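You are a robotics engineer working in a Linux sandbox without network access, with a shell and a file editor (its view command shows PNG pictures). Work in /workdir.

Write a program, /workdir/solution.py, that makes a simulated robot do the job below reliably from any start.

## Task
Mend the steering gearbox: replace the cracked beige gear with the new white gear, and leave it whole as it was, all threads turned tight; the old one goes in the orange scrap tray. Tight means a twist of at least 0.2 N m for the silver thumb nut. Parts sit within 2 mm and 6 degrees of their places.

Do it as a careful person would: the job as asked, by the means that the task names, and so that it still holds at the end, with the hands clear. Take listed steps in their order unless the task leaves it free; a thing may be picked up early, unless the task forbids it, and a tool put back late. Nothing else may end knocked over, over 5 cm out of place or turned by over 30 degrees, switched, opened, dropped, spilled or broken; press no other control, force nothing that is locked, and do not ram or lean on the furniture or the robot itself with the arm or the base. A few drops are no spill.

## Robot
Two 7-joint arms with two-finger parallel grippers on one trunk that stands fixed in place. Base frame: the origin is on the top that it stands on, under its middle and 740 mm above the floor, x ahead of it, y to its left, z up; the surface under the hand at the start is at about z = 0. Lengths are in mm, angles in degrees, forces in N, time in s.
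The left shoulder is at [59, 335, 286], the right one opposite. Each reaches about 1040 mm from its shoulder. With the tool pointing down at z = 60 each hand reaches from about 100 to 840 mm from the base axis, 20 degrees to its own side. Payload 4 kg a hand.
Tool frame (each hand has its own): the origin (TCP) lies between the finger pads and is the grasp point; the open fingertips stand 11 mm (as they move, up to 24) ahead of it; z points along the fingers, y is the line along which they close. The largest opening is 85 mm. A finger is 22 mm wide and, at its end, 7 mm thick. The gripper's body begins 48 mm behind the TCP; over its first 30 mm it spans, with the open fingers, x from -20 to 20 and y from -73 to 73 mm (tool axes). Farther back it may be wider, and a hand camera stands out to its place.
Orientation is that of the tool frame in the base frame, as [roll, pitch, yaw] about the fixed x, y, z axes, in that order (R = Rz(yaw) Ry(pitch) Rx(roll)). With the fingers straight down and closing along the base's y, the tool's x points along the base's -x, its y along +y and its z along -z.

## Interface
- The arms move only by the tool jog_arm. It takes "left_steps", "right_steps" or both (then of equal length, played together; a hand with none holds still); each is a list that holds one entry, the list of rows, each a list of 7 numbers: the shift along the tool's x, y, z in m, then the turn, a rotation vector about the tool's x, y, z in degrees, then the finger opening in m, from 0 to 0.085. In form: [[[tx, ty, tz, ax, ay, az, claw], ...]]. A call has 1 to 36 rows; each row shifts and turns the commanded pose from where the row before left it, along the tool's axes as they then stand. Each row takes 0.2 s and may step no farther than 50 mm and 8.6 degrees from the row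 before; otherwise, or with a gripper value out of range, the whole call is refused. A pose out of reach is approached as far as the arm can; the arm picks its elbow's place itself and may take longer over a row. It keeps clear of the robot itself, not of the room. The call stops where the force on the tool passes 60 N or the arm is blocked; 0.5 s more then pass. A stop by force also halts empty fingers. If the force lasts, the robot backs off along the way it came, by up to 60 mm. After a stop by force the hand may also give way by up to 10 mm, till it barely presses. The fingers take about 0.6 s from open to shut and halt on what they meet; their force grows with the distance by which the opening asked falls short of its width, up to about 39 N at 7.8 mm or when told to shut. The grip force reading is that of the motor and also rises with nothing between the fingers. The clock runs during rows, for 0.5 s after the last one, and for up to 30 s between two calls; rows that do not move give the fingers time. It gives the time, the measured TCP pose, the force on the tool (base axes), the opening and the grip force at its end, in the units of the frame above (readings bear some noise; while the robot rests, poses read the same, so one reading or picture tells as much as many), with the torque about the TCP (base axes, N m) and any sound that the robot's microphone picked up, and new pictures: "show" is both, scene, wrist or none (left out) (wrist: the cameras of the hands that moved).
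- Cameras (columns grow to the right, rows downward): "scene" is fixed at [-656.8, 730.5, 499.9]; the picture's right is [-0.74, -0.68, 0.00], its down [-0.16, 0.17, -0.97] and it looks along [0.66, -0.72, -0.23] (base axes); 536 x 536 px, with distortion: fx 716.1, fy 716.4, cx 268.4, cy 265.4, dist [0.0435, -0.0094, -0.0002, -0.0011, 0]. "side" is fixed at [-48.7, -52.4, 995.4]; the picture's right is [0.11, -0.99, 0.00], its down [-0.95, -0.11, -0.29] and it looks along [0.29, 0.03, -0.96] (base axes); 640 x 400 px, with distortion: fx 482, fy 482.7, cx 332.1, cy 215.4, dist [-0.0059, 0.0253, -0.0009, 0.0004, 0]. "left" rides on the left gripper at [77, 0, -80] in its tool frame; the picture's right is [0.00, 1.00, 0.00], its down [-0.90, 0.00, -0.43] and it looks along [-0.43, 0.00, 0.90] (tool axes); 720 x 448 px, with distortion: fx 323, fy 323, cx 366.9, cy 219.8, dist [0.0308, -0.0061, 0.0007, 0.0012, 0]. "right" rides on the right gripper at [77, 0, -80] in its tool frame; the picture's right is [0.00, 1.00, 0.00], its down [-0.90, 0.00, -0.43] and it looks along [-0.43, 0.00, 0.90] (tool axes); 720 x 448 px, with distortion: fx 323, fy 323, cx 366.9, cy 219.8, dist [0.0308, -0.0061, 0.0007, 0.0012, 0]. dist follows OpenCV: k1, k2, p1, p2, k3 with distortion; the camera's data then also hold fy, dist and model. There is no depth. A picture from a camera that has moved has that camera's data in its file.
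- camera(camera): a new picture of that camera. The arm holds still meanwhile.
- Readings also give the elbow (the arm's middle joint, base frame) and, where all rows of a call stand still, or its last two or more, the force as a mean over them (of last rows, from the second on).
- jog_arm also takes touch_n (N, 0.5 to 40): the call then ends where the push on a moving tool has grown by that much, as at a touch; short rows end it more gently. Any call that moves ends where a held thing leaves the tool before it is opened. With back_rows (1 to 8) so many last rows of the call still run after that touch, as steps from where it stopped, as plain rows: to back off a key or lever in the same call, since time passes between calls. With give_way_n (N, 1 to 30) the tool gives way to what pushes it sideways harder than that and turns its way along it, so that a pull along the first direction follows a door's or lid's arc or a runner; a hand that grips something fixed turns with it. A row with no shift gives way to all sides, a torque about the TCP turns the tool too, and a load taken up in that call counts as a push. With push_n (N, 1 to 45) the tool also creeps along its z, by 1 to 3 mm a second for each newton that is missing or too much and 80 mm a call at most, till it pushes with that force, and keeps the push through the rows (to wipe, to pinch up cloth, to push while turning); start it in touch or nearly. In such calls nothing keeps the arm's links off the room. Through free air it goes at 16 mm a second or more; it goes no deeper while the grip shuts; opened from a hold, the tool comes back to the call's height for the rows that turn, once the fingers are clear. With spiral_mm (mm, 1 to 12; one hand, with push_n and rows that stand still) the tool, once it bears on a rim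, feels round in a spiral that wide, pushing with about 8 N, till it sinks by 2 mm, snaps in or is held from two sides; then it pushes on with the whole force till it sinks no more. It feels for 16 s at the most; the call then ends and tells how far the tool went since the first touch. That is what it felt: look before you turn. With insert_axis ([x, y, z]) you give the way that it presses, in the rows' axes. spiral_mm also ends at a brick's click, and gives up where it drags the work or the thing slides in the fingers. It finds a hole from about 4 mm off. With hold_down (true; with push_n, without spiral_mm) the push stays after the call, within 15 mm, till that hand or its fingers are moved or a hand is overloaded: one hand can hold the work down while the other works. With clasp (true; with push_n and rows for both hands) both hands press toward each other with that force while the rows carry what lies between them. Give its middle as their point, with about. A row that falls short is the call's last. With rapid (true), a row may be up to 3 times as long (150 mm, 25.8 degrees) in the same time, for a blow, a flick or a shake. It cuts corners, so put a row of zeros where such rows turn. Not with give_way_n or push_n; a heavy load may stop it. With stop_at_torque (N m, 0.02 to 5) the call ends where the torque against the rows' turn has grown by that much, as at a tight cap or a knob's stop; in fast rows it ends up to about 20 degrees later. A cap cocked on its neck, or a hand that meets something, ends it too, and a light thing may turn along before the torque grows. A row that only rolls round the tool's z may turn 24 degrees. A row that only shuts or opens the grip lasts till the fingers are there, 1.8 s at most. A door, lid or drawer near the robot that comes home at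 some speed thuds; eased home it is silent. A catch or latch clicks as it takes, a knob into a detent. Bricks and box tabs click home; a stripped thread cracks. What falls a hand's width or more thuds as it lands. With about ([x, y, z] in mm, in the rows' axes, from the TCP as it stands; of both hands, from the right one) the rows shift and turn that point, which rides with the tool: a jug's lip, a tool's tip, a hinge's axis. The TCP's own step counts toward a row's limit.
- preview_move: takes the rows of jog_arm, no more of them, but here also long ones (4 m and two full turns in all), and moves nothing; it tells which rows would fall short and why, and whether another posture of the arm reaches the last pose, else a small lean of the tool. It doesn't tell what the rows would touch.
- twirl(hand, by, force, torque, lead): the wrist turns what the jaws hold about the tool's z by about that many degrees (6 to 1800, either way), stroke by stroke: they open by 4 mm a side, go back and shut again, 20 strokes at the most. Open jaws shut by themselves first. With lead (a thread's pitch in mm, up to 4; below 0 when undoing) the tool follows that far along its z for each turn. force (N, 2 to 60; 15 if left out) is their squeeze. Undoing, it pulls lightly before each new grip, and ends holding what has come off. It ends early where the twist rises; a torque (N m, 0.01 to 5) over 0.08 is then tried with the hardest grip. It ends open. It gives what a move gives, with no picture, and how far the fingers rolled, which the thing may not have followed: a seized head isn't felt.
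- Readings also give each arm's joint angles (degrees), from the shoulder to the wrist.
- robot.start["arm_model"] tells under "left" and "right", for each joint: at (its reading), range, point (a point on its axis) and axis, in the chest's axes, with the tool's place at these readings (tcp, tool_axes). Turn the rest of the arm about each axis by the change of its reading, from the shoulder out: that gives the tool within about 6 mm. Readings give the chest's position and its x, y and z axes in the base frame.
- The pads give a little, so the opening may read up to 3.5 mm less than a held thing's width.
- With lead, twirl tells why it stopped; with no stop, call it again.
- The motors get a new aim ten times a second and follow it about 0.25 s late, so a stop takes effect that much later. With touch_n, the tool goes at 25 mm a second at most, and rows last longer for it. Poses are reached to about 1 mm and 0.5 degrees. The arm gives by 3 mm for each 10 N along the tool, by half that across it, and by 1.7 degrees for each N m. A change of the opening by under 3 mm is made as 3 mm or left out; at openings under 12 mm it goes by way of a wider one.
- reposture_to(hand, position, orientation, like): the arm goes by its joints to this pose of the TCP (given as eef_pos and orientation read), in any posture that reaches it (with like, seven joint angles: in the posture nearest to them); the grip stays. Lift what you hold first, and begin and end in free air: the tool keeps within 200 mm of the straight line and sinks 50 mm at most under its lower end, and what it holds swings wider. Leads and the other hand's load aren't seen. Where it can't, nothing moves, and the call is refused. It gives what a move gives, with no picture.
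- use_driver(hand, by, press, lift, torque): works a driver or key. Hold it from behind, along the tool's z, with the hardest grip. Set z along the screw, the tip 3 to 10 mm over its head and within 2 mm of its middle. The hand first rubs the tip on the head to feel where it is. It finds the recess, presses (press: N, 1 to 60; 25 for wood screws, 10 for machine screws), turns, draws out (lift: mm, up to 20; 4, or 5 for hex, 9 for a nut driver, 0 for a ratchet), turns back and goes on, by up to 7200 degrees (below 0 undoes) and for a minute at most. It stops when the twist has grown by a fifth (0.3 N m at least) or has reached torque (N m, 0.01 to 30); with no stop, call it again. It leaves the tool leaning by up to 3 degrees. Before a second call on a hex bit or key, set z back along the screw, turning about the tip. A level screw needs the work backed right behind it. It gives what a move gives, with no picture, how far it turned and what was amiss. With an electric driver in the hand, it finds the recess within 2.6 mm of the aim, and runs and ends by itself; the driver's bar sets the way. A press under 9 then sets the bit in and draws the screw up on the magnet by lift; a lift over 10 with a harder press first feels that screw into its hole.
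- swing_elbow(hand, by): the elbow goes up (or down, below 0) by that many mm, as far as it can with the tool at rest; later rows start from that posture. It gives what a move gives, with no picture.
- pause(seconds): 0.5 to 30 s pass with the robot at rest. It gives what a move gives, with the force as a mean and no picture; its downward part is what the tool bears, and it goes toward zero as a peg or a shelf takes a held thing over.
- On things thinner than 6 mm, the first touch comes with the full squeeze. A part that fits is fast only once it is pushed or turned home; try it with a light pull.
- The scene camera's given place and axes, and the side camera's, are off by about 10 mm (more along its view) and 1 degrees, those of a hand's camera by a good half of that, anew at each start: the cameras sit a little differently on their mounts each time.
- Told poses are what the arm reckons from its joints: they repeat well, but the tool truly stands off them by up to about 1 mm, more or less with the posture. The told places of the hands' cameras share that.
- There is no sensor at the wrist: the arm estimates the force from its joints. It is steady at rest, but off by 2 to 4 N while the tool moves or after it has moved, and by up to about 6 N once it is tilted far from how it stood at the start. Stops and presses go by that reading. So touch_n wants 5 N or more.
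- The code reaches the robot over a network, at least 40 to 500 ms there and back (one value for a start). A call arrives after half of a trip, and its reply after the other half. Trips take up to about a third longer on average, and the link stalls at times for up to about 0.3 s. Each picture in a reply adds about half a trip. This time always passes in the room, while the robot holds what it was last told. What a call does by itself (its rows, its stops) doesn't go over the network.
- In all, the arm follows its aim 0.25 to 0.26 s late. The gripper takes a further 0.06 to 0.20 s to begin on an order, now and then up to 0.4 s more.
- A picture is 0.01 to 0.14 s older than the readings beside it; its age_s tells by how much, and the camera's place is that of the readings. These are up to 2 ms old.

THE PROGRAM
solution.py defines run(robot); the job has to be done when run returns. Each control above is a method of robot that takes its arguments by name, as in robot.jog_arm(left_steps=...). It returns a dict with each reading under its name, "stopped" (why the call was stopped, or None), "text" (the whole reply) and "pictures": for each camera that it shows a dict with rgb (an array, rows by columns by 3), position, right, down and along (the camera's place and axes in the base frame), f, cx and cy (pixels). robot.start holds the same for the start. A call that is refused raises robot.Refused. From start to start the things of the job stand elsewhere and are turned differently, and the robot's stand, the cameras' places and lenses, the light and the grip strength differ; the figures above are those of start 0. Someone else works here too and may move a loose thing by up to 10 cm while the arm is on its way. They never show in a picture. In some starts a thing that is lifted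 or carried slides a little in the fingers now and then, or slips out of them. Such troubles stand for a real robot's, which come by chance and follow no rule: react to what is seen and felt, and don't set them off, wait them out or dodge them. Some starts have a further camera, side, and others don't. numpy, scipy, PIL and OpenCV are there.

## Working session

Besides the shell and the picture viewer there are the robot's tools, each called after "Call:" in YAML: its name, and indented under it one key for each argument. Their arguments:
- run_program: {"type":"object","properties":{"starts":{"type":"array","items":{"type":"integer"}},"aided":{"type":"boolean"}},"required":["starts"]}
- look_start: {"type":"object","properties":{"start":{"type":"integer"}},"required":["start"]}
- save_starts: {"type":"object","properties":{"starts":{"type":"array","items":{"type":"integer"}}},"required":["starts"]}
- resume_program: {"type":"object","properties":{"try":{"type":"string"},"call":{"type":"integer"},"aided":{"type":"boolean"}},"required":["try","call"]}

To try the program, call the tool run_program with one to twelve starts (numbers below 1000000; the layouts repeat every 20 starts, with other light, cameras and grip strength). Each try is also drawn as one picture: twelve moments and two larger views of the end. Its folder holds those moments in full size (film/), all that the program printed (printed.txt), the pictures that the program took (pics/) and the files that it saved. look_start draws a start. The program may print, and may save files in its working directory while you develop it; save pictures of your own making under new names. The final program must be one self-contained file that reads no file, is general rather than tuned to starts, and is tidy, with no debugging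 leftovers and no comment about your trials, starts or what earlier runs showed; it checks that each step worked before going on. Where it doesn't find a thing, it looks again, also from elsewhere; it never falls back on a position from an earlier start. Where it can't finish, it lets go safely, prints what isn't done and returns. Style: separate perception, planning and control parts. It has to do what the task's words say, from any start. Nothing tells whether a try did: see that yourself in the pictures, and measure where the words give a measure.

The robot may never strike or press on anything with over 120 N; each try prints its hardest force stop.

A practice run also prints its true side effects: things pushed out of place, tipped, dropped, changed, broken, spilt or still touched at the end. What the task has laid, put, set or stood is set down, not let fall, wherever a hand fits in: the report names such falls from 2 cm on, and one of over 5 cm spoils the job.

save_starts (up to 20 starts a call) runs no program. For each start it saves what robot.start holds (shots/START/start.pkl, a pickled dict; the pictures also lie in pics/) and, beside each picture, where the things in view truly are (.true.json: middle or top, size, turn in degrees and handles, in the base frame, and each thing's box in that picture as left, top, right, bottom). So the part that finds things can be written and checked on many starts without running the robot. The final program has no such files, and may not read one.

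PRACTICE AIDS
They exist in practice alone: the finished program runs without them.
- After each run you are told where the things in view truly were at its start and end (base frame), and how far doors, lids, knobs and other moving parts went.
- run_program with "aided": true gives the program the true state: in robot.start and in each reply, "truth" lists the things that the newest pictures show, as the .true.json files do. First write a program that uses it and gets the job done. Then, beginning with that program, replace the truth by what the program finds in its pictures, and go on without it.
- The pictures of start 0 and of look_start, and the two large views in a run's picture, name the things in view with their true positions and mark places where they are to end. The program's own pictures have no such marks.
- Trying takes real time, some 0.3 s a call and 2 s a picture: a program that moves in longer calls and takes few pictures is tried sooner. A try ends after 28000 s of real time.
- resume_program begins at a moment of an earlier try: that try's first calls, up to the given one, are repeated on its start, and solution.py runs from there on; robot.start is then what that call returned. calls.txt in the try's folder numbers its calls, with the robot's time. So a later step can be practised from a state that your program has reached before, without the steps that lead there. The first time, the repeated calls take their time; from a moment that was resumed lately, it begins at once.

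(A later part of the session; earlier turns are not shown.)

```bash
cd /workdir; cat src/p1_perception.py
```

```text
# ======================================================================================
# Perception
# ======================================================================================

MAP_CELL, MAP_TOP = 10.0, 280.0
MAP_X, MAP_Y = np.arange(-250, 751, MAP_CELL), np.arange(-800, 801, MAP_CELL)

# Greenness and warmth (log ratios of the channels), each less that of the mat.
COLOURS = {"mat": (0.0, 0.0), "white": (-0.21, 0.06), "beige": (-0.15, 0.47),
           "blue": (-0.32, -0.72), "red": (-0.62, 1.32), "orange": (-0.21, 1.2)}
NUT_TOP, HUB_TOP = 116.0, 110.0
LANDMARKS = (*((stud, NUT_TOP, NUT.marks[0][1]) for stud in STUDS),
             (OUTPUT_SHAFT, HUB_TOP, OUTPUT_GEAR.marks[0][1]))


def colour_labels(rgb):
    """For each pixel the number of its nearest colour in COLOURS, or -1 where it is dark."""
    red, green, blue = np.moveaxis(np.log(cv2.GaussianBlur(rgb, (0, 0), 0.8) + 6), -1, 0)
    traits = np.stack([green - (red + blue) / 2, red - blue, (red + blue) / 2], -1)
    mat = (traits[..., 0] > 0.12) & (green > red + 0.05) & (green > 3.5)
    traits -= np.median(traits[mat], axis=0) if mat.mean() > 0.02 else (0.22, 0.0, 4.55)
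    misfit = [(2.5 * (traits[..., 0] - g)) ** 2 + (traits[..., 1] - w) ** 2
              for g, w in COLOURS.values()]
    labels = np.argmin(misfit, axis=0)
    floor = np.where(labels == list(COLOURS).index("white"), -0.4, -1.1)
    return np.where(traits[..., 2] > floor, labels, -1)


class Mount:
    """How a camera sits off its given place: a shift and a turn in its own axes."""

    def __init__(self):
        self.error = np.zeros(6)


class View:
    """A picture, and the camera that took it."""

    def __init__(self, picture, mount, offset=0.0):
        self.picture, self.mount = picture, mount
        self.rgb = picture["rgb"].astype(np.float32)
        self.labels = colour_labels(self.rgb)
        self.given_place = np.array(picture["position"], float) - offset
        self.given_axes = Rotation.from_matrix(
            np.transpose([picture["right"], picture["down"], picture["along"]])).as_matrix()

    def camera(self, error=None):
        error = self.mount.error if error is None else error
        return (self.given_place + self.given_axes @ error[:3],
                self.given_axes @ Rotation.from_rotvec(error[3:], degrees=True).as_matrix())

    def project(self, points, error=None):
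        place, axes = self.camera(error)
        q = (points - place) @ axes
        x, y = (np.clip(q[..., i] / np.maximum(q[..., 2], 1e-3), -1.6, 1.6) for i in (0, 1))
        k1, k2, p1, p2, k3 = self.picture["dist"]
        r = x * x + y * y
        grow = 1 + r * (k1 + r * (k2 + r * k3))
        x, y = (x * grow + 2 * p1 * x * y + p2 * (r + 2 * x * x),
                y * grow + 2 * p2 * x * y + p1 * (r + 2 * y * y))
        return np.stack([self.picture["f"] * x + self.picture["cx"],
                         self.picture["fy"] * y + self.picture["cy"]], -1)

    def point_at(self, pixel, z):
        """Roughly where the ray through a pixel meets the height z."""
        place, axes = self.camera()
        flat = np.subtract(pixel, (self.picture["cx"], self.picture["cy"])) / self.picture["f"]
        ray = axes @ np.append(flat / (1 + self.picture["dist"][0] * flat @ flat), 1)
        return place + ray * (z - place[2]) / min(ray[2], -0.05)

    def shows(self, point, border=8):
        pixel = self.project(point)
        return np.all((pixel > border) & (pixel < np.subtract(self.rgb.shape[1::-1], border)), -1)

    def pixel_size(self, point):
        place, axes = self.camera()
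        return max((point - place) @ axes[:, 2], 30.0) / self.picture["f"]

    def slope_to(self, point):
        """How far from straight down the camera looks at a point."""
        sight = self.camera()[0] - point
        return np.degrees(np.arctan2(np.hypot(*sight[:2]), sight[2]))

    def mask(self, colour):
        return (self.labels == list(COLOURS).index(colour)).astype(np.float32)

    def sample(self, image, points):
        """The image's values at a table of points; zero outside the picture."""
        return cv2.remap(image, self.project(points).astype(np.float32), None, cv2.INTER_CUBIC)

    def level(self, image, middle, cells, cell):
        """The image laid on the level plane through a point, that many cells to each side."""
        return self.sample(image, middle + level_offsets(cells, cell))


def level_offsets(cells, cell):
    steps = np.arange(-cells, cells + 1) * cell
    return grid(steps, steps, [0]).reshape(len(steps), len(steps), 3)


def correlate(image, kernel):
    return cv2.matchTemplate(image.astype(np.float32), kernel.astype(np.float32), cv2.TM_CCORR)


def peak(scores, middle, cell):
    """The point with the best score, finer than a cell, and that score."""
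    index = np.unravel_index(scores.argmax(), scores.shape)
    fine = np.array(index, float)
    for axis, line in enumerate((scores[:, index[1]], scores[index[0]])):
        if 0 < index[axis] < len(line) - 1:
            a, b, c = line[index[axis] - 1:index[axis] + 2]
            fine[axis] += (a - c) / (2 * (a + c - 2 * b) - 1e-9)
    return middle + np.append((fine - len(scores) // 2) * cell, 0), scores[index]


def circle_scores(view, middle, radii, cells, cell):
    """For the points of a level square: how well edges follow circles round each, up to 1."""
    pixel = view.pixel_size(middle)
    rim = int((max(radii) + 1.5) / cell) + 1
    image = view.level(view.rgb, middle, cells + rim, cell)
    image = cv2.GaussianBlur(image, (0, 0), max(0.5, 0.5 * pixel / cell))
    dx, dy = (cv2.Sobel(image, cv2.CV_32F, *order) * pixel / cell / 8 for order in ((0, 1), (1, 0)))
    edges = ((dx + 1j * dy) ** 2).sum(-1)
    strength = np.sqrt(np.abs(edges)) + 1e-3
    edges /= strength * (strength + 12)
    offsets = level_offsets(rim, cell)
    distance, angle = np.linalg.norm(offsets, axis=-1), np.radians(2 * bearing(offsets))
    rings = [np.exp(-((distance - radius) / max(0.3, 0.7 * cell)) ** 2) for radius in radii]
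    kernel = np.mean([ring / ring.sum() for ring in rings], axis=0)
    return correlate(edges.real, kernel * np.cos(angle)) + correlate(edges.imag, kernel * np.sin(angle))


def find_circle(view, near, radii, reach):
    """The middle of level, concentric circles near a point, and how clear they are."""
    cell = max(0.2, 0.35 * view.pixel_size(near))
    return peak(circle_scores(view, near, radii, int(reach / cell), cell), near, cell)


def match_gearbox(view):
    """Finds the three nuts round a red hub, as (score, place); the place's height takes up
    what the camera is off along its view."""
    cell, reach, span = 1.5, 18, 84
    count, _, stats, middles = cv2.connectedComponentsWithStats(view.mask("red").astype(np.uint8))
    blobs = 1 + np.argsort(-stats[1:, cv2.CC_STAT_AREA])[:5]
    yaws = np.arange(0, 360, 1.5)
    spots = [*STUDS, MIDDLE, INPUT_SHAFT, OUTPUT_SHAFT]
    shifts = span + np.rint(turned(np.subtract(spots, OUTPUT_SHAFT), yaws[:, None]) / cell).astype(int)
    best = (0.0, None)
    for blob in blobs[stats[blobs, cv2.CC_STAT_AREA] >= 25]:
        for off in np.arange(-28, 29, 7):
            hub = view.point_at(middles[blob], NUT_TOP + off)
            if view.slope_to(hub) > 55:
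                continue
            nuts = ndimage.maximum_filter(circle_scores(view, hub, (12.2,), span + reach, cell), 2)
            white, red = (0.25 * cv2.blur(view.level(view.mask(c), hub, span + reach, cell), (9, 9))
                          for c in ("white", "red"))
            size = 2 * reach + 1
            scores = sum(np.lib.stride_tricks.sliding_window_view(layer, (size, size))[tuple(shifts[:, i].T)]
                         for i, layer in enumerate((nuts, nuts, nuts, white, white, 2 * red))) / 4
            yaw = scores.max(axis=(1, 2)).argmax()
            found, score = peak(scores[yaw], hub, cell)
            if score > best[0]:
                foot = Place(found, yaws[yaw]).point(np.negative(OUTPUT_SHAFT), -NUT_TOP)
                best = (score, Place(foot, yaws[yaw]))
    return best


def calibrate(views, rough):
    """Fits a hand camera's mount and the gearbox's place to pictures of the whole gearbox.
    Gives that place, or None where the pictures do not settle it."""
    mount = views[0].mount

    def landmark(values, number):
        uv, height, _ = LANDMARKS[number]
        return Place(np.append(values[6:8], 0), values[8]).point(uv, height)

    def misfit(values, sightings):
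        errors = [view.project(landmark(values, n), values[:6]) - pixel for view, n, pixel in sightings]
        return np.concatenate([*errors, 0.3 * values[:6] / (8, 8, 15, 1, 1, 1)])

    sightings = []
    for view in views:
        score, place = match_gearbox(view)
        if (score > 0.35 and np.hypot(*(place.foot - rough.foot)[:2]) < 50
                and abs(wrap(place.yaw - rough.yaw)) < 15):
            sightings += [(view, n, view.project(place.point(stud, NUT_TOP))) for n, stud in enumerate(STUDS)]
    values = np.array([*mount.error, *rough.foot[:2], rough.yaw])
    for tolerance, reach in ((2.0, 5.0), (0.5, 2.0), (0.4, None)):
        if len({view for view, _, _ in sightings}) < 3:
            return None
        fit = optimize.least_squares(misfit, values, args=(sightings,), loss="soft_l1", f_scale=tolerance)
        values = fit.x
        mount.error = values[:6]
        if reach:
            circles = [(view, n, *find_circle(view, landmark(values, n), radii, reach))
                       for view in views for n, (_, _, radii) in enumerate(LANDMARKS)
                       if view.shows(landmark(values, n), 25)]
            sightings = [(view, n, view.project(point)) for view, n, point, score in circles if score > 0.35]
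    if (np.hypot(*fit.fun[:-6].reshape(-1, 2).T) < 1.5).sum() < 9:
        return None
    return Place(np.append(values[6:8], 0), values[8])


def spot_part(view, kind, near, reach):
    """Patches with a thing's colour and outline that lie on the mat, as (score, place)."""
    cell = 1.5 if kind.is_round else 2.5
    rim, cells = int((kind.radius + 14) / cell), int(reach / cell)
    face = np.array([*near[:2], kind.outline_height])
    ground = view.mask("mat") + (kind is not TRAY) * view.mask(TRAY.colour)
    own, mat = (view.level(mask, face, cells + rim, cell) for mask in (view.mask(kind.colour), ground))
    yaws = np.zeros(1) if kind.is_round else np.arange(0, 360, 4.0)
    scores = []
    for yaw in yaws:
        gap = kind.distance(turned(level_offsets(rim, cell)[..., :2], -yaw))
        inside, around = (m / m.sum() for m in (gap < -2, (gap > 3) & (gap < 12)))
        scores.append(correlate(own, inside - around) * np.minimum(1, 0.3 + correlate(mat, around)))
    best_yaw, scores = np.argmax(scores, axis=0), np.max(scores, axis=0)
    tops = np.argwhere((scores > 0.25) & (scores == ndimage.maximum_filter(scores, 15)))
    spots = [(scores[i, j], Place(np.append(face[:2] + (np.array([i, j]) - cells) * cell, 0),
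                                  yaws[best_yaw[i, j]])) for i, j in tops]
    return sorted(spots, key=lambda spot: -spot[0])[:6]


def measure_part(view, kind, guess, reach):
    """A part's exact place near a guess, from the circles on its top, as (score, place)."""
    if kind.is_round:
        top, score = find_circle(view, guess.point(MIDDLE, kind.height), kind.marks[0][1], reach)
        return score, Place(top - (0, 0, kind.height), guess.yaw)
    cell, swing, turns = 0.3, 40, np.arange(-6, 6.1, 0.15)
    cells = int(reach / cell)
    scores = []
    for uv, radii in kind.marks:
        mark = guess.point(uv, kind.height)
        if view.shows(mark, 15):
            shifts = turned(uv, guess.yaw + turns) - turned(uv, guess.yaw)
            windows = np.lib.stride_tricks.sliding_window_view(
                circle_scores(view, mark, radii, cells + swing, cell), (2 * cells + 1,) * 2)
            scores.append(windows[tuple(swing + np.rint(shifts / cell).astype(int).T)])
    if len(scores) < 2:
        return 0.0, guess
    scores = np.sum(scores, axis=0) / max(3, len(scores))
    turn = scores.max(axis=(1, 2)).argmax()
    foot, score = peak(scores[turn], guess.foot, cell)
    return score, Place(foot, guess.yaw + turns[turn])


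def ring_colours(view, foot, radius, height, angles):
    spokes = turned(np.outer(radius + np.linspace(-0.8, 0.8, 5), (1, 0))[:, None], angles)
    return view.sample(view.rgb, foot + np.insert(spokes, 2, height, axis=-1)).mean(0)


def teeth_phase(view, foot, ring):
    """The bearing of one tooth in a ring, and how plainly the ring shows, up to 1."""
    number, radius, height = ring
    angles = np.arange(0, 360, 0.75)
    tint = np.median(ring_colours(view, foot, 19, 8, angles), axis=0)
    if ring is WHEEL:
        tint -= 0.8 * np.median(ring_colours(view, foot, 31, 8, angles), axis=0)
    shade = ring_colours(view, foot, radius, height, angles) @ tint
    shade -= ndimage.uniform_filter1d(shade, round(len(angles) / number), mode="wrap")
    wave = np.mean(shade * np.exp(1j * np.radians(number * angles)))
    return np.degrees(np.angle(wave)) / number, np.sqrt(2) * abs(wave) / (shade.std() + 1e-6)


def gear_yaw(view, kind, place):
    """A gear's yaw by its teeth, and how plainly its wheel shows."""
    tooth, plainness = teeth_phase(view, place.foot, WHEEL)
    gaps = tooth + (np.arange(WHEEL_TEETH) + 0.5) * 360 / WHEEL_TEETH
    misfit = 0.002 * np.abs(wrap(gaps - place.yaw))
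    if PINION in kind.teeth:
        misfit += np.abs(wrap(gaps - teeth_phase(view, place.foot, PINION)[0], 360 / PINION_TEETH))
    return wrap(gaps[misfit.argmin()]), plainness


def check_seat(view, kind, seat):
    """The place of a part that shows on its seat, with a gear's yaw as it is seen; or None."""
    if kind.teeth:
        yaw, plainness = gear_yaw(view, kind, seat)
        return Place(seat.foot, yaw) if plainness > 0.35 else None
    score, seen = measure_part(view, kind, seat, 4)
    return seat if score > 0.2 and np.linalg.norm(seen.foot - seat.foot) < 2 else None


def recognise(view, kind, near, reach, others=()):
    """The place of a thing that stands plainly on the mat near a point, away from the
    places of others like it, or None."""
    found = []
    for likeness, place in spot_part(view, kind, near, reach):
        if any(np.hypot(*(place.foot - other.foot)[:2]) < 12 for other in others):
            continue
        if not kind.marks:
            sure = likeness > 0.7 and all(view.shows(place.point(end, kind.height), 45)
                                          for stroke in kind.outline for end in stroke[:2])
        else:
            score, place = measure_part(view, kind, place, 5)
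            sure = score > 0.45
        if sure and kind.teeth:
            place.yaw, plainness = gear_yaw(view, kind, place)
            sure = plainness > 0.35
        if sure:
            found.append(place)
    return min(found, key=lambda place: np.hypot(*(place.foot - near)[:2]), default=None)


def lies_in_tray(view, kind, place):
    """Tells whether the tray's colour, and no mat, shows all round a part."""
    ring = np.array([[place.point(uv, TRAY_FLOOR) for uv in turned((kind.radius + 5, 0), np.arange(0, 360, 5))]])
    tray, mat = (view.sample(view.mask(colour), ring).mean() for colour in (TRAY.colour, "mat"))
    return tray > 0.4 and mat < 0.1


def likely_spots(views, kind):
    """Points on the mat where pictures show something like a thing, the likeliest first."""
    spots = [spot for view in views
             for spot in spot_part(view, kind, view.camera()[0], min(550, 1.3 * view.camera()[0][2]))]
    points = np.array([place.foot for _, place in spots]).reshape(-1, 3)
    weights = np.array([score for score, _ in spots]) ** 3
    together = np.linalg.norm(points[:, None] - points, axis=-1) < 25 + kind.radius / 2
    votes, chosen = together @ weights, []
    for i in np.argsort(-votes - weights):
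        if not together[i, chosen].any():
            chosen.append(i)
    return list(points[chosen])


def heights_over_mat(views):
    """A map of how high things may stand: up to where some line of sight reaches the mat."""
    cells = grid(MAP_X, MAP_Y, [0])
    heights = np.zeros(len(cells))
    standing = np.arange(len(cells))
    mats = [cv2.erode(view.mask("mat"), np.ones((3, 3))) for view in views]
    for z in np.arange(0, MAP_TOP, MAP_CELL):
        for view, mat in zip(views, mats):
            if len(standing):
                standing = standing[view.sample(mat, cells[standing][None] + (0, 0, z))[0] < 0.5]
        heights[standing] = z + MAP_CELL
    return heights.reshape(len(MAP_X), len(MAP_Y))
```

```bash
cd /workdir; cat src/p1b_tumbled.py
```

```text
# ======================================================================================
# Perception of a part that has fallen and lies at any angle
# ======================================================================================

SEARCH_RADIUS, SEARCH_TOP = 240.0, 200.0
COARSE, MEDIUM, FINE = 2.5, 1.3, 0.6    # blurs, in pixels
PLAINLY_SEEN = 0.14


class Edges:
    """The edges in a picture, by colour more than by brightness, less those of the
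    gearbox's base and deck."""

    def __init__(self, view, gearbox, smoothing):
        self.view = view
        image = 100 * np.log(cv2.GaussianBlur(view.rgb, (0, 0), smoothing) + 25)
        grey = image.mean(-1, keepdims=True)
        self.image = 2.5 * (image - grey) + 0.6 * grey
        dx, dy = (cv2.Sobel(self.image, cv2.CV_32F, *order) / 8 for order in ((1, 0), (0, 1)))
        edges = ((dx + 1j * dy) ** 2).sum(-1)
        strength = np.sqrt(np.abs(edges)) + 1e-3
        known = np.zeros(edges.shape, np.uint8)
        for half, *heights in FRAME[1:]:
            for height in heights:
                corners = np.array([gearbox.point(FRAME_MIDDLE + np.multiply(half, signs), height)
                                    for signs in ((1, 1), (1, -1), (-1, -1), (-1, 1))])
                sides = view.project(np.linspace(corners, np.roll(corners, 1, 0), 8, axis=1))
                cv2.polylines(known, list(np.rint(sides).astype(np.int32)), False, 1, 3)
        edges *= (1 - known) / (strength * (strength + 2))
        self.strength = np.abs(edges).astype(np.float32)
        field = np.dstack([edges.real, edges.imag]).astype(np.float32)
        self.fields = {blur: cv2.GaussianBlur(field, (0, 0), blur) - cv2.GaussianBlur(field, (0, 0), 7)
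                       for blur in (COARSE, MEDIUM, FINE)}

    def support(self, points, tangents, blur):
        """For a table of points on lines: how much better edges follow the lines there than
        round about, and how long a piece of them looks."""
        pixels = self.view.project(points)
        x, y = np.moveaxis(self.view.project(points + tangents) - pixels, -1, 0)
        field = cv2.remap(self.fields[blur], pixels.astype(np.float32), None, cv2.INTER_LINEAR)
        length = np.hypot(x, y) + 1e-6
        return (field[..., 0] * (y * y - x * x) - field[..., 1] * 2 * x * y) / length ** 2, length

    def segments(self, near):
        """Rays to the two ends of each long, straight edge near a point."""
        brightness = self.image.mean(-1)
        layers = 1.5 * brightness - 300, 128 + 2 * (self.image[..., 1] - brightness)
        found = (cv2.createLineSegmentDetector().detect(np.clip(layer, 0, 255).astype(np.uint8))[0]
                 for layer in layers)
        size, middle = self.view.pixel_size(near), self.view.project(near)
        rays = [[self.view.point_at(end, 0) - self.view.camera()[0] for end in ends]
                for lines in found if lines is not None for ends in lines.reshape(-1, 2, 2)
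                if np.hypot(*(ends[0] - ends[1])) * size > 25
                and np.hypot(*(ends - middle).T).max() * size < 1.2 * SEARCH_RADIUS]
        return np.reshape(rays, (-1, 2, 3))


def lines_in_space(edges, near, longest):
    """The ends of lines that two pictures may show in common."""
    def cuts(rays, eye, other_rays, other_eye):
        normals = np.cross(other_rays[:, 0], other_rays[:, 1])
        shares = normals @ (other_eye - eye) / (rays @ normals.T + 1e-9)
        return eye + rays[:, None] * np.swapaxes(shares, 1, 2)[..., None]

    lines = []
    for one, other in itertools.combinations([(e.segments(near), e.view.camera()[0]) for e in edges], 2):
        ends = cuts(*one, *other).reshape(-1, 2, 3)
        other_ends = np.swapaxes(cuts(*other, *one), 0, 1).reshape(-1, 2, 3)
        along = ends[:, 1] - ends[:, 0]
        length = np.linalg.norm(along, axis=-1)
        shares = np.einsum("nek,nk->ne", other_ends - ends[:, :1], along) / length[:, None] ** 2
        overlap = np.ptp(np.clip(shares, 0, 1), axis=1) * length
        inside = ((ends[..., 2] > -5) & (ends[..., 2] < SEARCH_TOP)
                  & (np.linalg.norm((ends - near)[..., :2], axis=-1) < SEARCH_RADIUS))
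        lines.append(ends[(overlap > 20) & (length < longest) & inside.all(1)])
    return np.vstack(lines)


def plate_rim(kind, step):
    """Points (u, v) on a plate's outline and holes, the ways out of it there, and which
    of them are on the outline."""
    points, ways = [], []
    for a, b, radius in kind.outline:
        along = np.subtract(b, a)
        spine = np.linspace(a, b, 1 + int(np.hypot(*along) / step))[1:-1]
        fan = np.linspace(-90, 90, 1 + int(np.pi * radius / step))
        for middles, angles in ((spine, 90), (spine, -90), (b, fan), (a, fan + 180)):
            middles, out = np.broadcast_arrays(middles, turned((1, 0), bearing(along) + angles))
            outer = kind.distance(middles + radius * out) > -0.1
            points += list((middles + radius * out)[outer])
            ways += list(out[outer])
    on_outline = len(points)
    for middle, (radius,) in kind.marks:
        out = turned((1, 0), np.linspace(0, 360, 1 + int(2 * np.pi * radius / step), endpoint=False))
        points += list(middle + radius * out)
        ways += list(-out)
    return np.array(points), np.array(ways), np.arange(len(points)) < on_outline


class Search:
    """Fits a part to pictures from several sides, outside of the known solids; distance tells
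    how far points are from those. A fit is (score, foot, axes)."""
    levers = ()     # how far the part's edges move, roughly, for a radian about each axis
    points = ()     # in its own frame, that tell its places apart

    def __init__(self, views, kind, near, gearbox, distance):
        self.edges, self.kind, self.near = [Edges(view, gearbox, SM if kind.teeth else 0.8) for view in views], kind, near
        self.random = np.random.default_rng(0)
        self.cell, self.corner = 4.0, np.append(near[:2] - SEARCH_RADIUS, 0)
        spans = [corner + np.arange(0, size, self.cell) for corner, size in
                 zip(self.corner, (2 * SEARCH_RADIUS, 2 * SEARCH_RADIUS, SEARCH_TOP))]
        self.field = distance(grid(*spans)).reshape([len(span) for span in spans])

    def room(self, points):
        cells = np.moveaxis((points - self.corner) / self.cell, -1, 0)
        return ndimage.map_coordinates(self.field, cells, order=1, mode="nearest")

    def best_of(self, fits, count):
        """The places of the best fits, less those that repeat a better one."""
        kept = []
        for score, foot, axes in sorted(fits, key=lambda fit: -fit[0]):
            points = foot + self.points @ axes.T
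            if all(np.linalg.norm(points[:, None] - other, axis=-1).min(1).max() > 6 for other, _, _ in kept):
                kept.append((points, foot, axes))
            if len(kept) == count:
                break
        return [(foot, axes) for _, foot, axes in kept]

    def refined(self, foot, axes, blur):
        middle = np.array([0, 0, self.kind.height / 2])
        for spread in np.geomspace(1.6, 0.5, 6) * blur:
            steps = self.random.normal(0, spread, (120, 6)) * (self.random.random((120, 6)) < 0.5)
            steps[0] = 0
            tried = axes @ Rotation.from_rotvec(steps[:, 3:] / self.levers).as_matrix()
            feet = foot + (middle + steps[:, :3]) @ axes.T - tried @ middle
            scores = self.scores(feet, tried, blur)
            foot, axes = feet[scores.argmax()], tried[scores.argmax()]
        return scores.max(), foot, axes

    def best_fit(self):
        fits = [self.refined(*place, COARSE) for place in self.best_of(self.guesses(), 24)]
        fits += [fit for place in self.best_of(fits, 12) for fit in self.variants(*place, MEDIUM)]
        for count, blur in ((12, MEDIUM), (4, FINE)):
            fits = [self.refined(*place, blur) for place in self.best_of(fits, count)]
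        return max(fits, key=lambda fit: fit[0], default=(0.0, None, None))


class PlateSearch(Search):
    """Finds the bridge by its outline and holes, beginning with its long, straight sides."""
    levers = (30, 70, 70)
    points = np.insert(STUDS, 2, BRIDGE.height / 2, axis=1)

    def scores(self, feet, axes, blur):
        """How well places fit. Edges on the known solids count for nothing, and so does a
        place in those solids or under the mat; a picture that sees it edge on counts little."""
        uv, ways, on_outline = plate_rim(self.kind, 4 + 2 * blur)
        telling = np.where(on_outline & (np.abs(ways[:, 1]) > 0.999), 0.5, 1)
        flat, up = np.swapaxes(axes[..., :2], 1, 2), axes[:, None, :, 2]
        middles = feet[:, None] + uv @ flat + up * self.kind.height / 2
        room = self.room(middles)
        sunk = np.maximum(0, 1 - blur - np.minimum(room, middles[..., 2]).min(-1))
        scores = -0.04 * sunk
        some = sunk < 5
        middles, ways, up, counts = middles[some], ways @ flat[some], up[some], np.clip(room[some] / 5, 0, 1)
        total, weight = 0.0, 1.5
        for edges in self.edges if some.any() else ():
            sight = edges.view.camera()[0] - middles
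            facing = (sight * up).sum(-1) / np.linalg.norm(sight, axis=-1)
            wall_shows = on_outline & ((sight * ways).sum(-1) > 0)
            side = np.where((facing > 0) != wall_shows, 0.5, -0.5) * self.kind.height
            support, length = edges.support(middles + up * side[..., None], np.cross(up, ways), blur)
            share = np.minimum(1, 2.5 * np.abs(facing.mean(-1)))
            total, weight = total + share * np.average(support * counts, -1, length * telling), weight + share
        scores[some] += total / weight
        return scores

    def lines(self, longest):
        """The plainest straight edges in space that are not those of the known solids."""
        lines = lines_in_space(self.edges, self.near, longest)
        lines = lines[np.median(self.room(np.linspace(lines[:, 0], lines[:, 1], 5)), axis=0) > 2.5][:30000]
        along = lines[:, 1] - lines[:, 0]
        length = np.linalg.norm(along, axis=-1)
        along /= length[:, None]
        points = np.linspace(lines[:, 0], lines[:, 1], 12, axis=1)
        support = sum(edges.support(points, along[:, None], MEDIUM)[0].mean(-1) for edges in self.edges if len(lines))
        chosen = []
        for i in np.argsort(-support * np.minimum(length, 100) ** 0.5):
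            apart = np.cross(lines[i] - lines[chosen, :1], along[chosen, None])
            if (np.linalg.norm(apart, axis=-1).max(-1) > 3).all():
                chosen.append(i)
            if len(chosen) == 60:
                break
        return lines[chosen]

    def guesses(self):
        """Places that have a side of the plate's stem along a line, as (score, foot, axes)."""
        start, end, radius = self.kind.outline[0]
        for a, b in self.lines(end[0] - start[0] + 10):
            length = np.linalg.norm(b - a)
            slack = max(0, end[0] - start[0] - length) / 2
            sign, roll, shift, height = grid((1, -1), np.arange(0, 360, 20), np.arange(-slack, slack + 8, 8),
                                             (0, self.kind.height)).T
            u, level = np.outer(sign, b - a) / length, np.cross(b - a, (0.01, 0.02, 1))
            v = Rotation.from_rotvec(u * roll[:, None], degrees=True).apply(level / np.linalg.norm(level))
            axes = np.stack([u, v, np.cross(u, v)], -1)
            feet = (a + b) / 2 - shift[:, None] * u - radius * v - height[:, None] * axes[..., 2]
            scores = self.scores(feet, axes, COARSE)
            yield from ((scores[i], feet[i], axes[i]) for i in np.argsort(-scores)[:2])

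    def variants(self, foot, axes, blur):
        """The best places with the stem on the same line, for each way round."""
        shift, roll = grid(np.arange(-60, 61, 3), np.arange(-24, 25, 8)).T
        middle = foot + axes[:, 2] * self.kind.height / 2
        for signs in ((1, 1, 1), (-1, -1, 1)):
            tried = axes * signs @ Rotation.from_euler("x", roll[:, None], degrees=True).as_matrix()
            feet = middle + shift[:, None] * axes[:, 0] - tried[..., 2] * self.kind.height / 2
            scores = self.scores(feet, tried, blur)
            yield scores.max(), feet[scores.argmax()], tried[scores.argmax()]


class DiscSearch(Search):
    """Finds a gear or a nut by its colour, its rims, its teeth and its bore."""
    points = np.array([(0, 0, 0), (0, 0, -20)])

    def __init__(self, views, kind, *more):
        super().__init__(views, kind, *more)
        self.levers = (kind.radius, kind.radius, np.inf)
        self.masks = [cv2.GaussianBlur(view.mask(kind.colour), (0, 0), 1.5) for view in views]
        toothed = {height: radius for _, radius, height in kind.teeth}
        rings = [(BORE, 0.0, -1, 0, 0), (BORE, kind.height, 1, 0, 0)]
        for number, (radius, bottom, top) in enumerate(kind.discs):
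            for height, face in ((bottom, -1), (top, 1)):
                bare = number == 0 or height in (0, kind.height)
                rings.append((toothed.get(top, radius), height, face * bare, 1 + number, top in toothed))
        self.rings = np.array([(*ring, angle) for ring in rings
                               for angle in np.linspace(0, 360, 6 + int(ring[0] * 0.8), endpoint=False)])

    def scores(self, feet, axes, blur):
        """How well places fit. A point of a ring counts where its face or its wall is turned
        to the camera, unless the widest disc hides it; teeth have edges across the ring."""
        radius, height, face, disc, toothed, angle = self.rings.T
        out = np.insert(turned((1, 0), angle), 2, 0, axis=1)
        own = radius[:, None] * out + np.outer(height, (0, 0, 1))
        points, ways = feet[:, None] + own @ np.swapaxes(axes, 1, 2), np.cross(out, (0, 0, 1))
        room = self.room(points)
        sunk = np.maximum(0, -blur - np.minimum(room, points[..., 2]).min(-1))
        widest, bottom, top = self.kind.discs[0]
        body = feet[:, None] + np.column_stack([0.7 * own[disc > 0, :2], own[disc > 0, 2]]) @ np.swapaxes(axes, 1, 2)
        total = colour = 0.0
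        for edges, mask in zip(self.edges, self.masks):
            sight = (edges.view.camera()[0] - feet)[:, None] @ axes - own
            shows = (sight[..., 2] * face > 0) | (disc > 0) & ((sight * out).sum(-1) > 0)
            share = ((bottom + top) / 2 - height) / sight[..., 2]
            shows &= (disc == 1) | (share < 0) | (np.linalg.norm((own + share[..., None] * sight)[..., :2], axis=-1) > widest)
            support, length = edges.support(points, ways @ np.swapaxes(axes, 1, 2), blur)
            total += np.average(support * np.clip(room / 4, 0, 1), -1, length * shows * np.where(disc, 1, BW) + 1e-6)
            colour += edges.view.sample(mask, body).mean(-1)
        return (total + CW * colour) / len(self.edges) - 0.04 * sunk

    def middles(self):
        """Points where the pictures agree on a patch of the part's size, edgy and of its colour."""
        size = self.kind.radius
        cells = self.corner + self.cell * np.argwhere(self.field > 3)
        cells = cells[(cells[:, 2] > 5) & ((cells[:, 2] < size + 30) | (self.room(cells) < size + 2))]
        likeness = np.zeros(self.field.shape)
        for edges, mask in zip(self.edges, self.masks):
            sigma = 0.6 * size / edges.view.pixel_size(self.near)
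            image = edges.strength + MW * mask
            patches = cv2.GaussianBlur(image, (0, 0), sigma) - 0.7 * cv2.GaussianBlur(image, (0, 0), 2 * sigma)
            rows = np.resize(cells, (1 + len(cells) // 1000, 1000, 3))
            likeness[tuple(np.rint((cells - self.corner) / self.cell).astype(int).T)] += np.sqrt(
                np.maximum(0, edges.view.sample(patches, rows).ravel()[:len(cells)]))
        tops = np.argwhere((likeness > 0) & (likeness == ndimage.maximum_filter(likeness, 1 + 2 * int(size / 12))))
        return self.corner + self.cell * tops[np.argsort(-likeness[tuple(tops.T)])[:NM]]

    def guesses(self):
        count = 150
        tilts = np.column_stack([np.degrees(np.arccos(np.linspace(1, -1, count))), 137.5 * np.arange(count)])
        axes = Rotation.from_euler("yz", tilts, degrees=True).as_matrix()
        for middle in self.middles():
            for rise in (-0.3, 0, 0.3):
                feet = middle + (0, 0, rise * self.kind.radius) - axes[:, :, 2] * np.mean(self.kind.discs[0][1:])
                scores = self.scores(feet, axes, COARSE)
                yield from ((scores[i], feet[i], axes[i]) for i in np.argsort(-scores)[:4])

    def variants(self, foot, axes, blur):
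        """The best places with the widest disc on about the same axis, for each way up."""
        level = np.mean(self.kind.discs[0][1:])
        shift, *tilts = grid(np.arange(-12, 13, 2), (-12, 0, 12), (-12, 0, 12)).T
        for signs in ((1, 1, 1), (1, -1, -1)):
            tried = axes * signs @ Rotation.from_euler("xy", np.transpose(tilts), degrees=True).as_matrix()
            feet = foot + np.outer(level + shift, axes[:, 2]) - level * tried[..., 2]
            scores = self.scores(feet, tried, blur)
            yield scores.max(), feet[scores.argmax()], tried[scores.argmax()]


import os
CW, MW, NM, SM, BW = eval(os.environ.get('P','0.3,0.5,30,2.2,3'))


def locate(views, kind, near, gearbox, distance):
    """The likeliest place of a part near a point, however it lies, as (score, place)."""
    if len(views) < 3:
        return 0.0, None
    score, foot, axes = (DiscSearch if kind.is_round else PlateSearch)(views, kind, near, gearbox, distance).best_fit()
    if foot is None:
        return 0.0, None
    place = Place(foot, bearing(axes[:, 0]), axes)
    heights = [place.point(uv, kind.height / 2)[2] for uv, _ in kind.marks]
    if not kind.is_round and max(heights) < kind.height / 2 + 3:
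        place = Place(place.point(MIDDLE, kind.height / 2) * (1, 1, 0), place.yaw)
    return score, place
```

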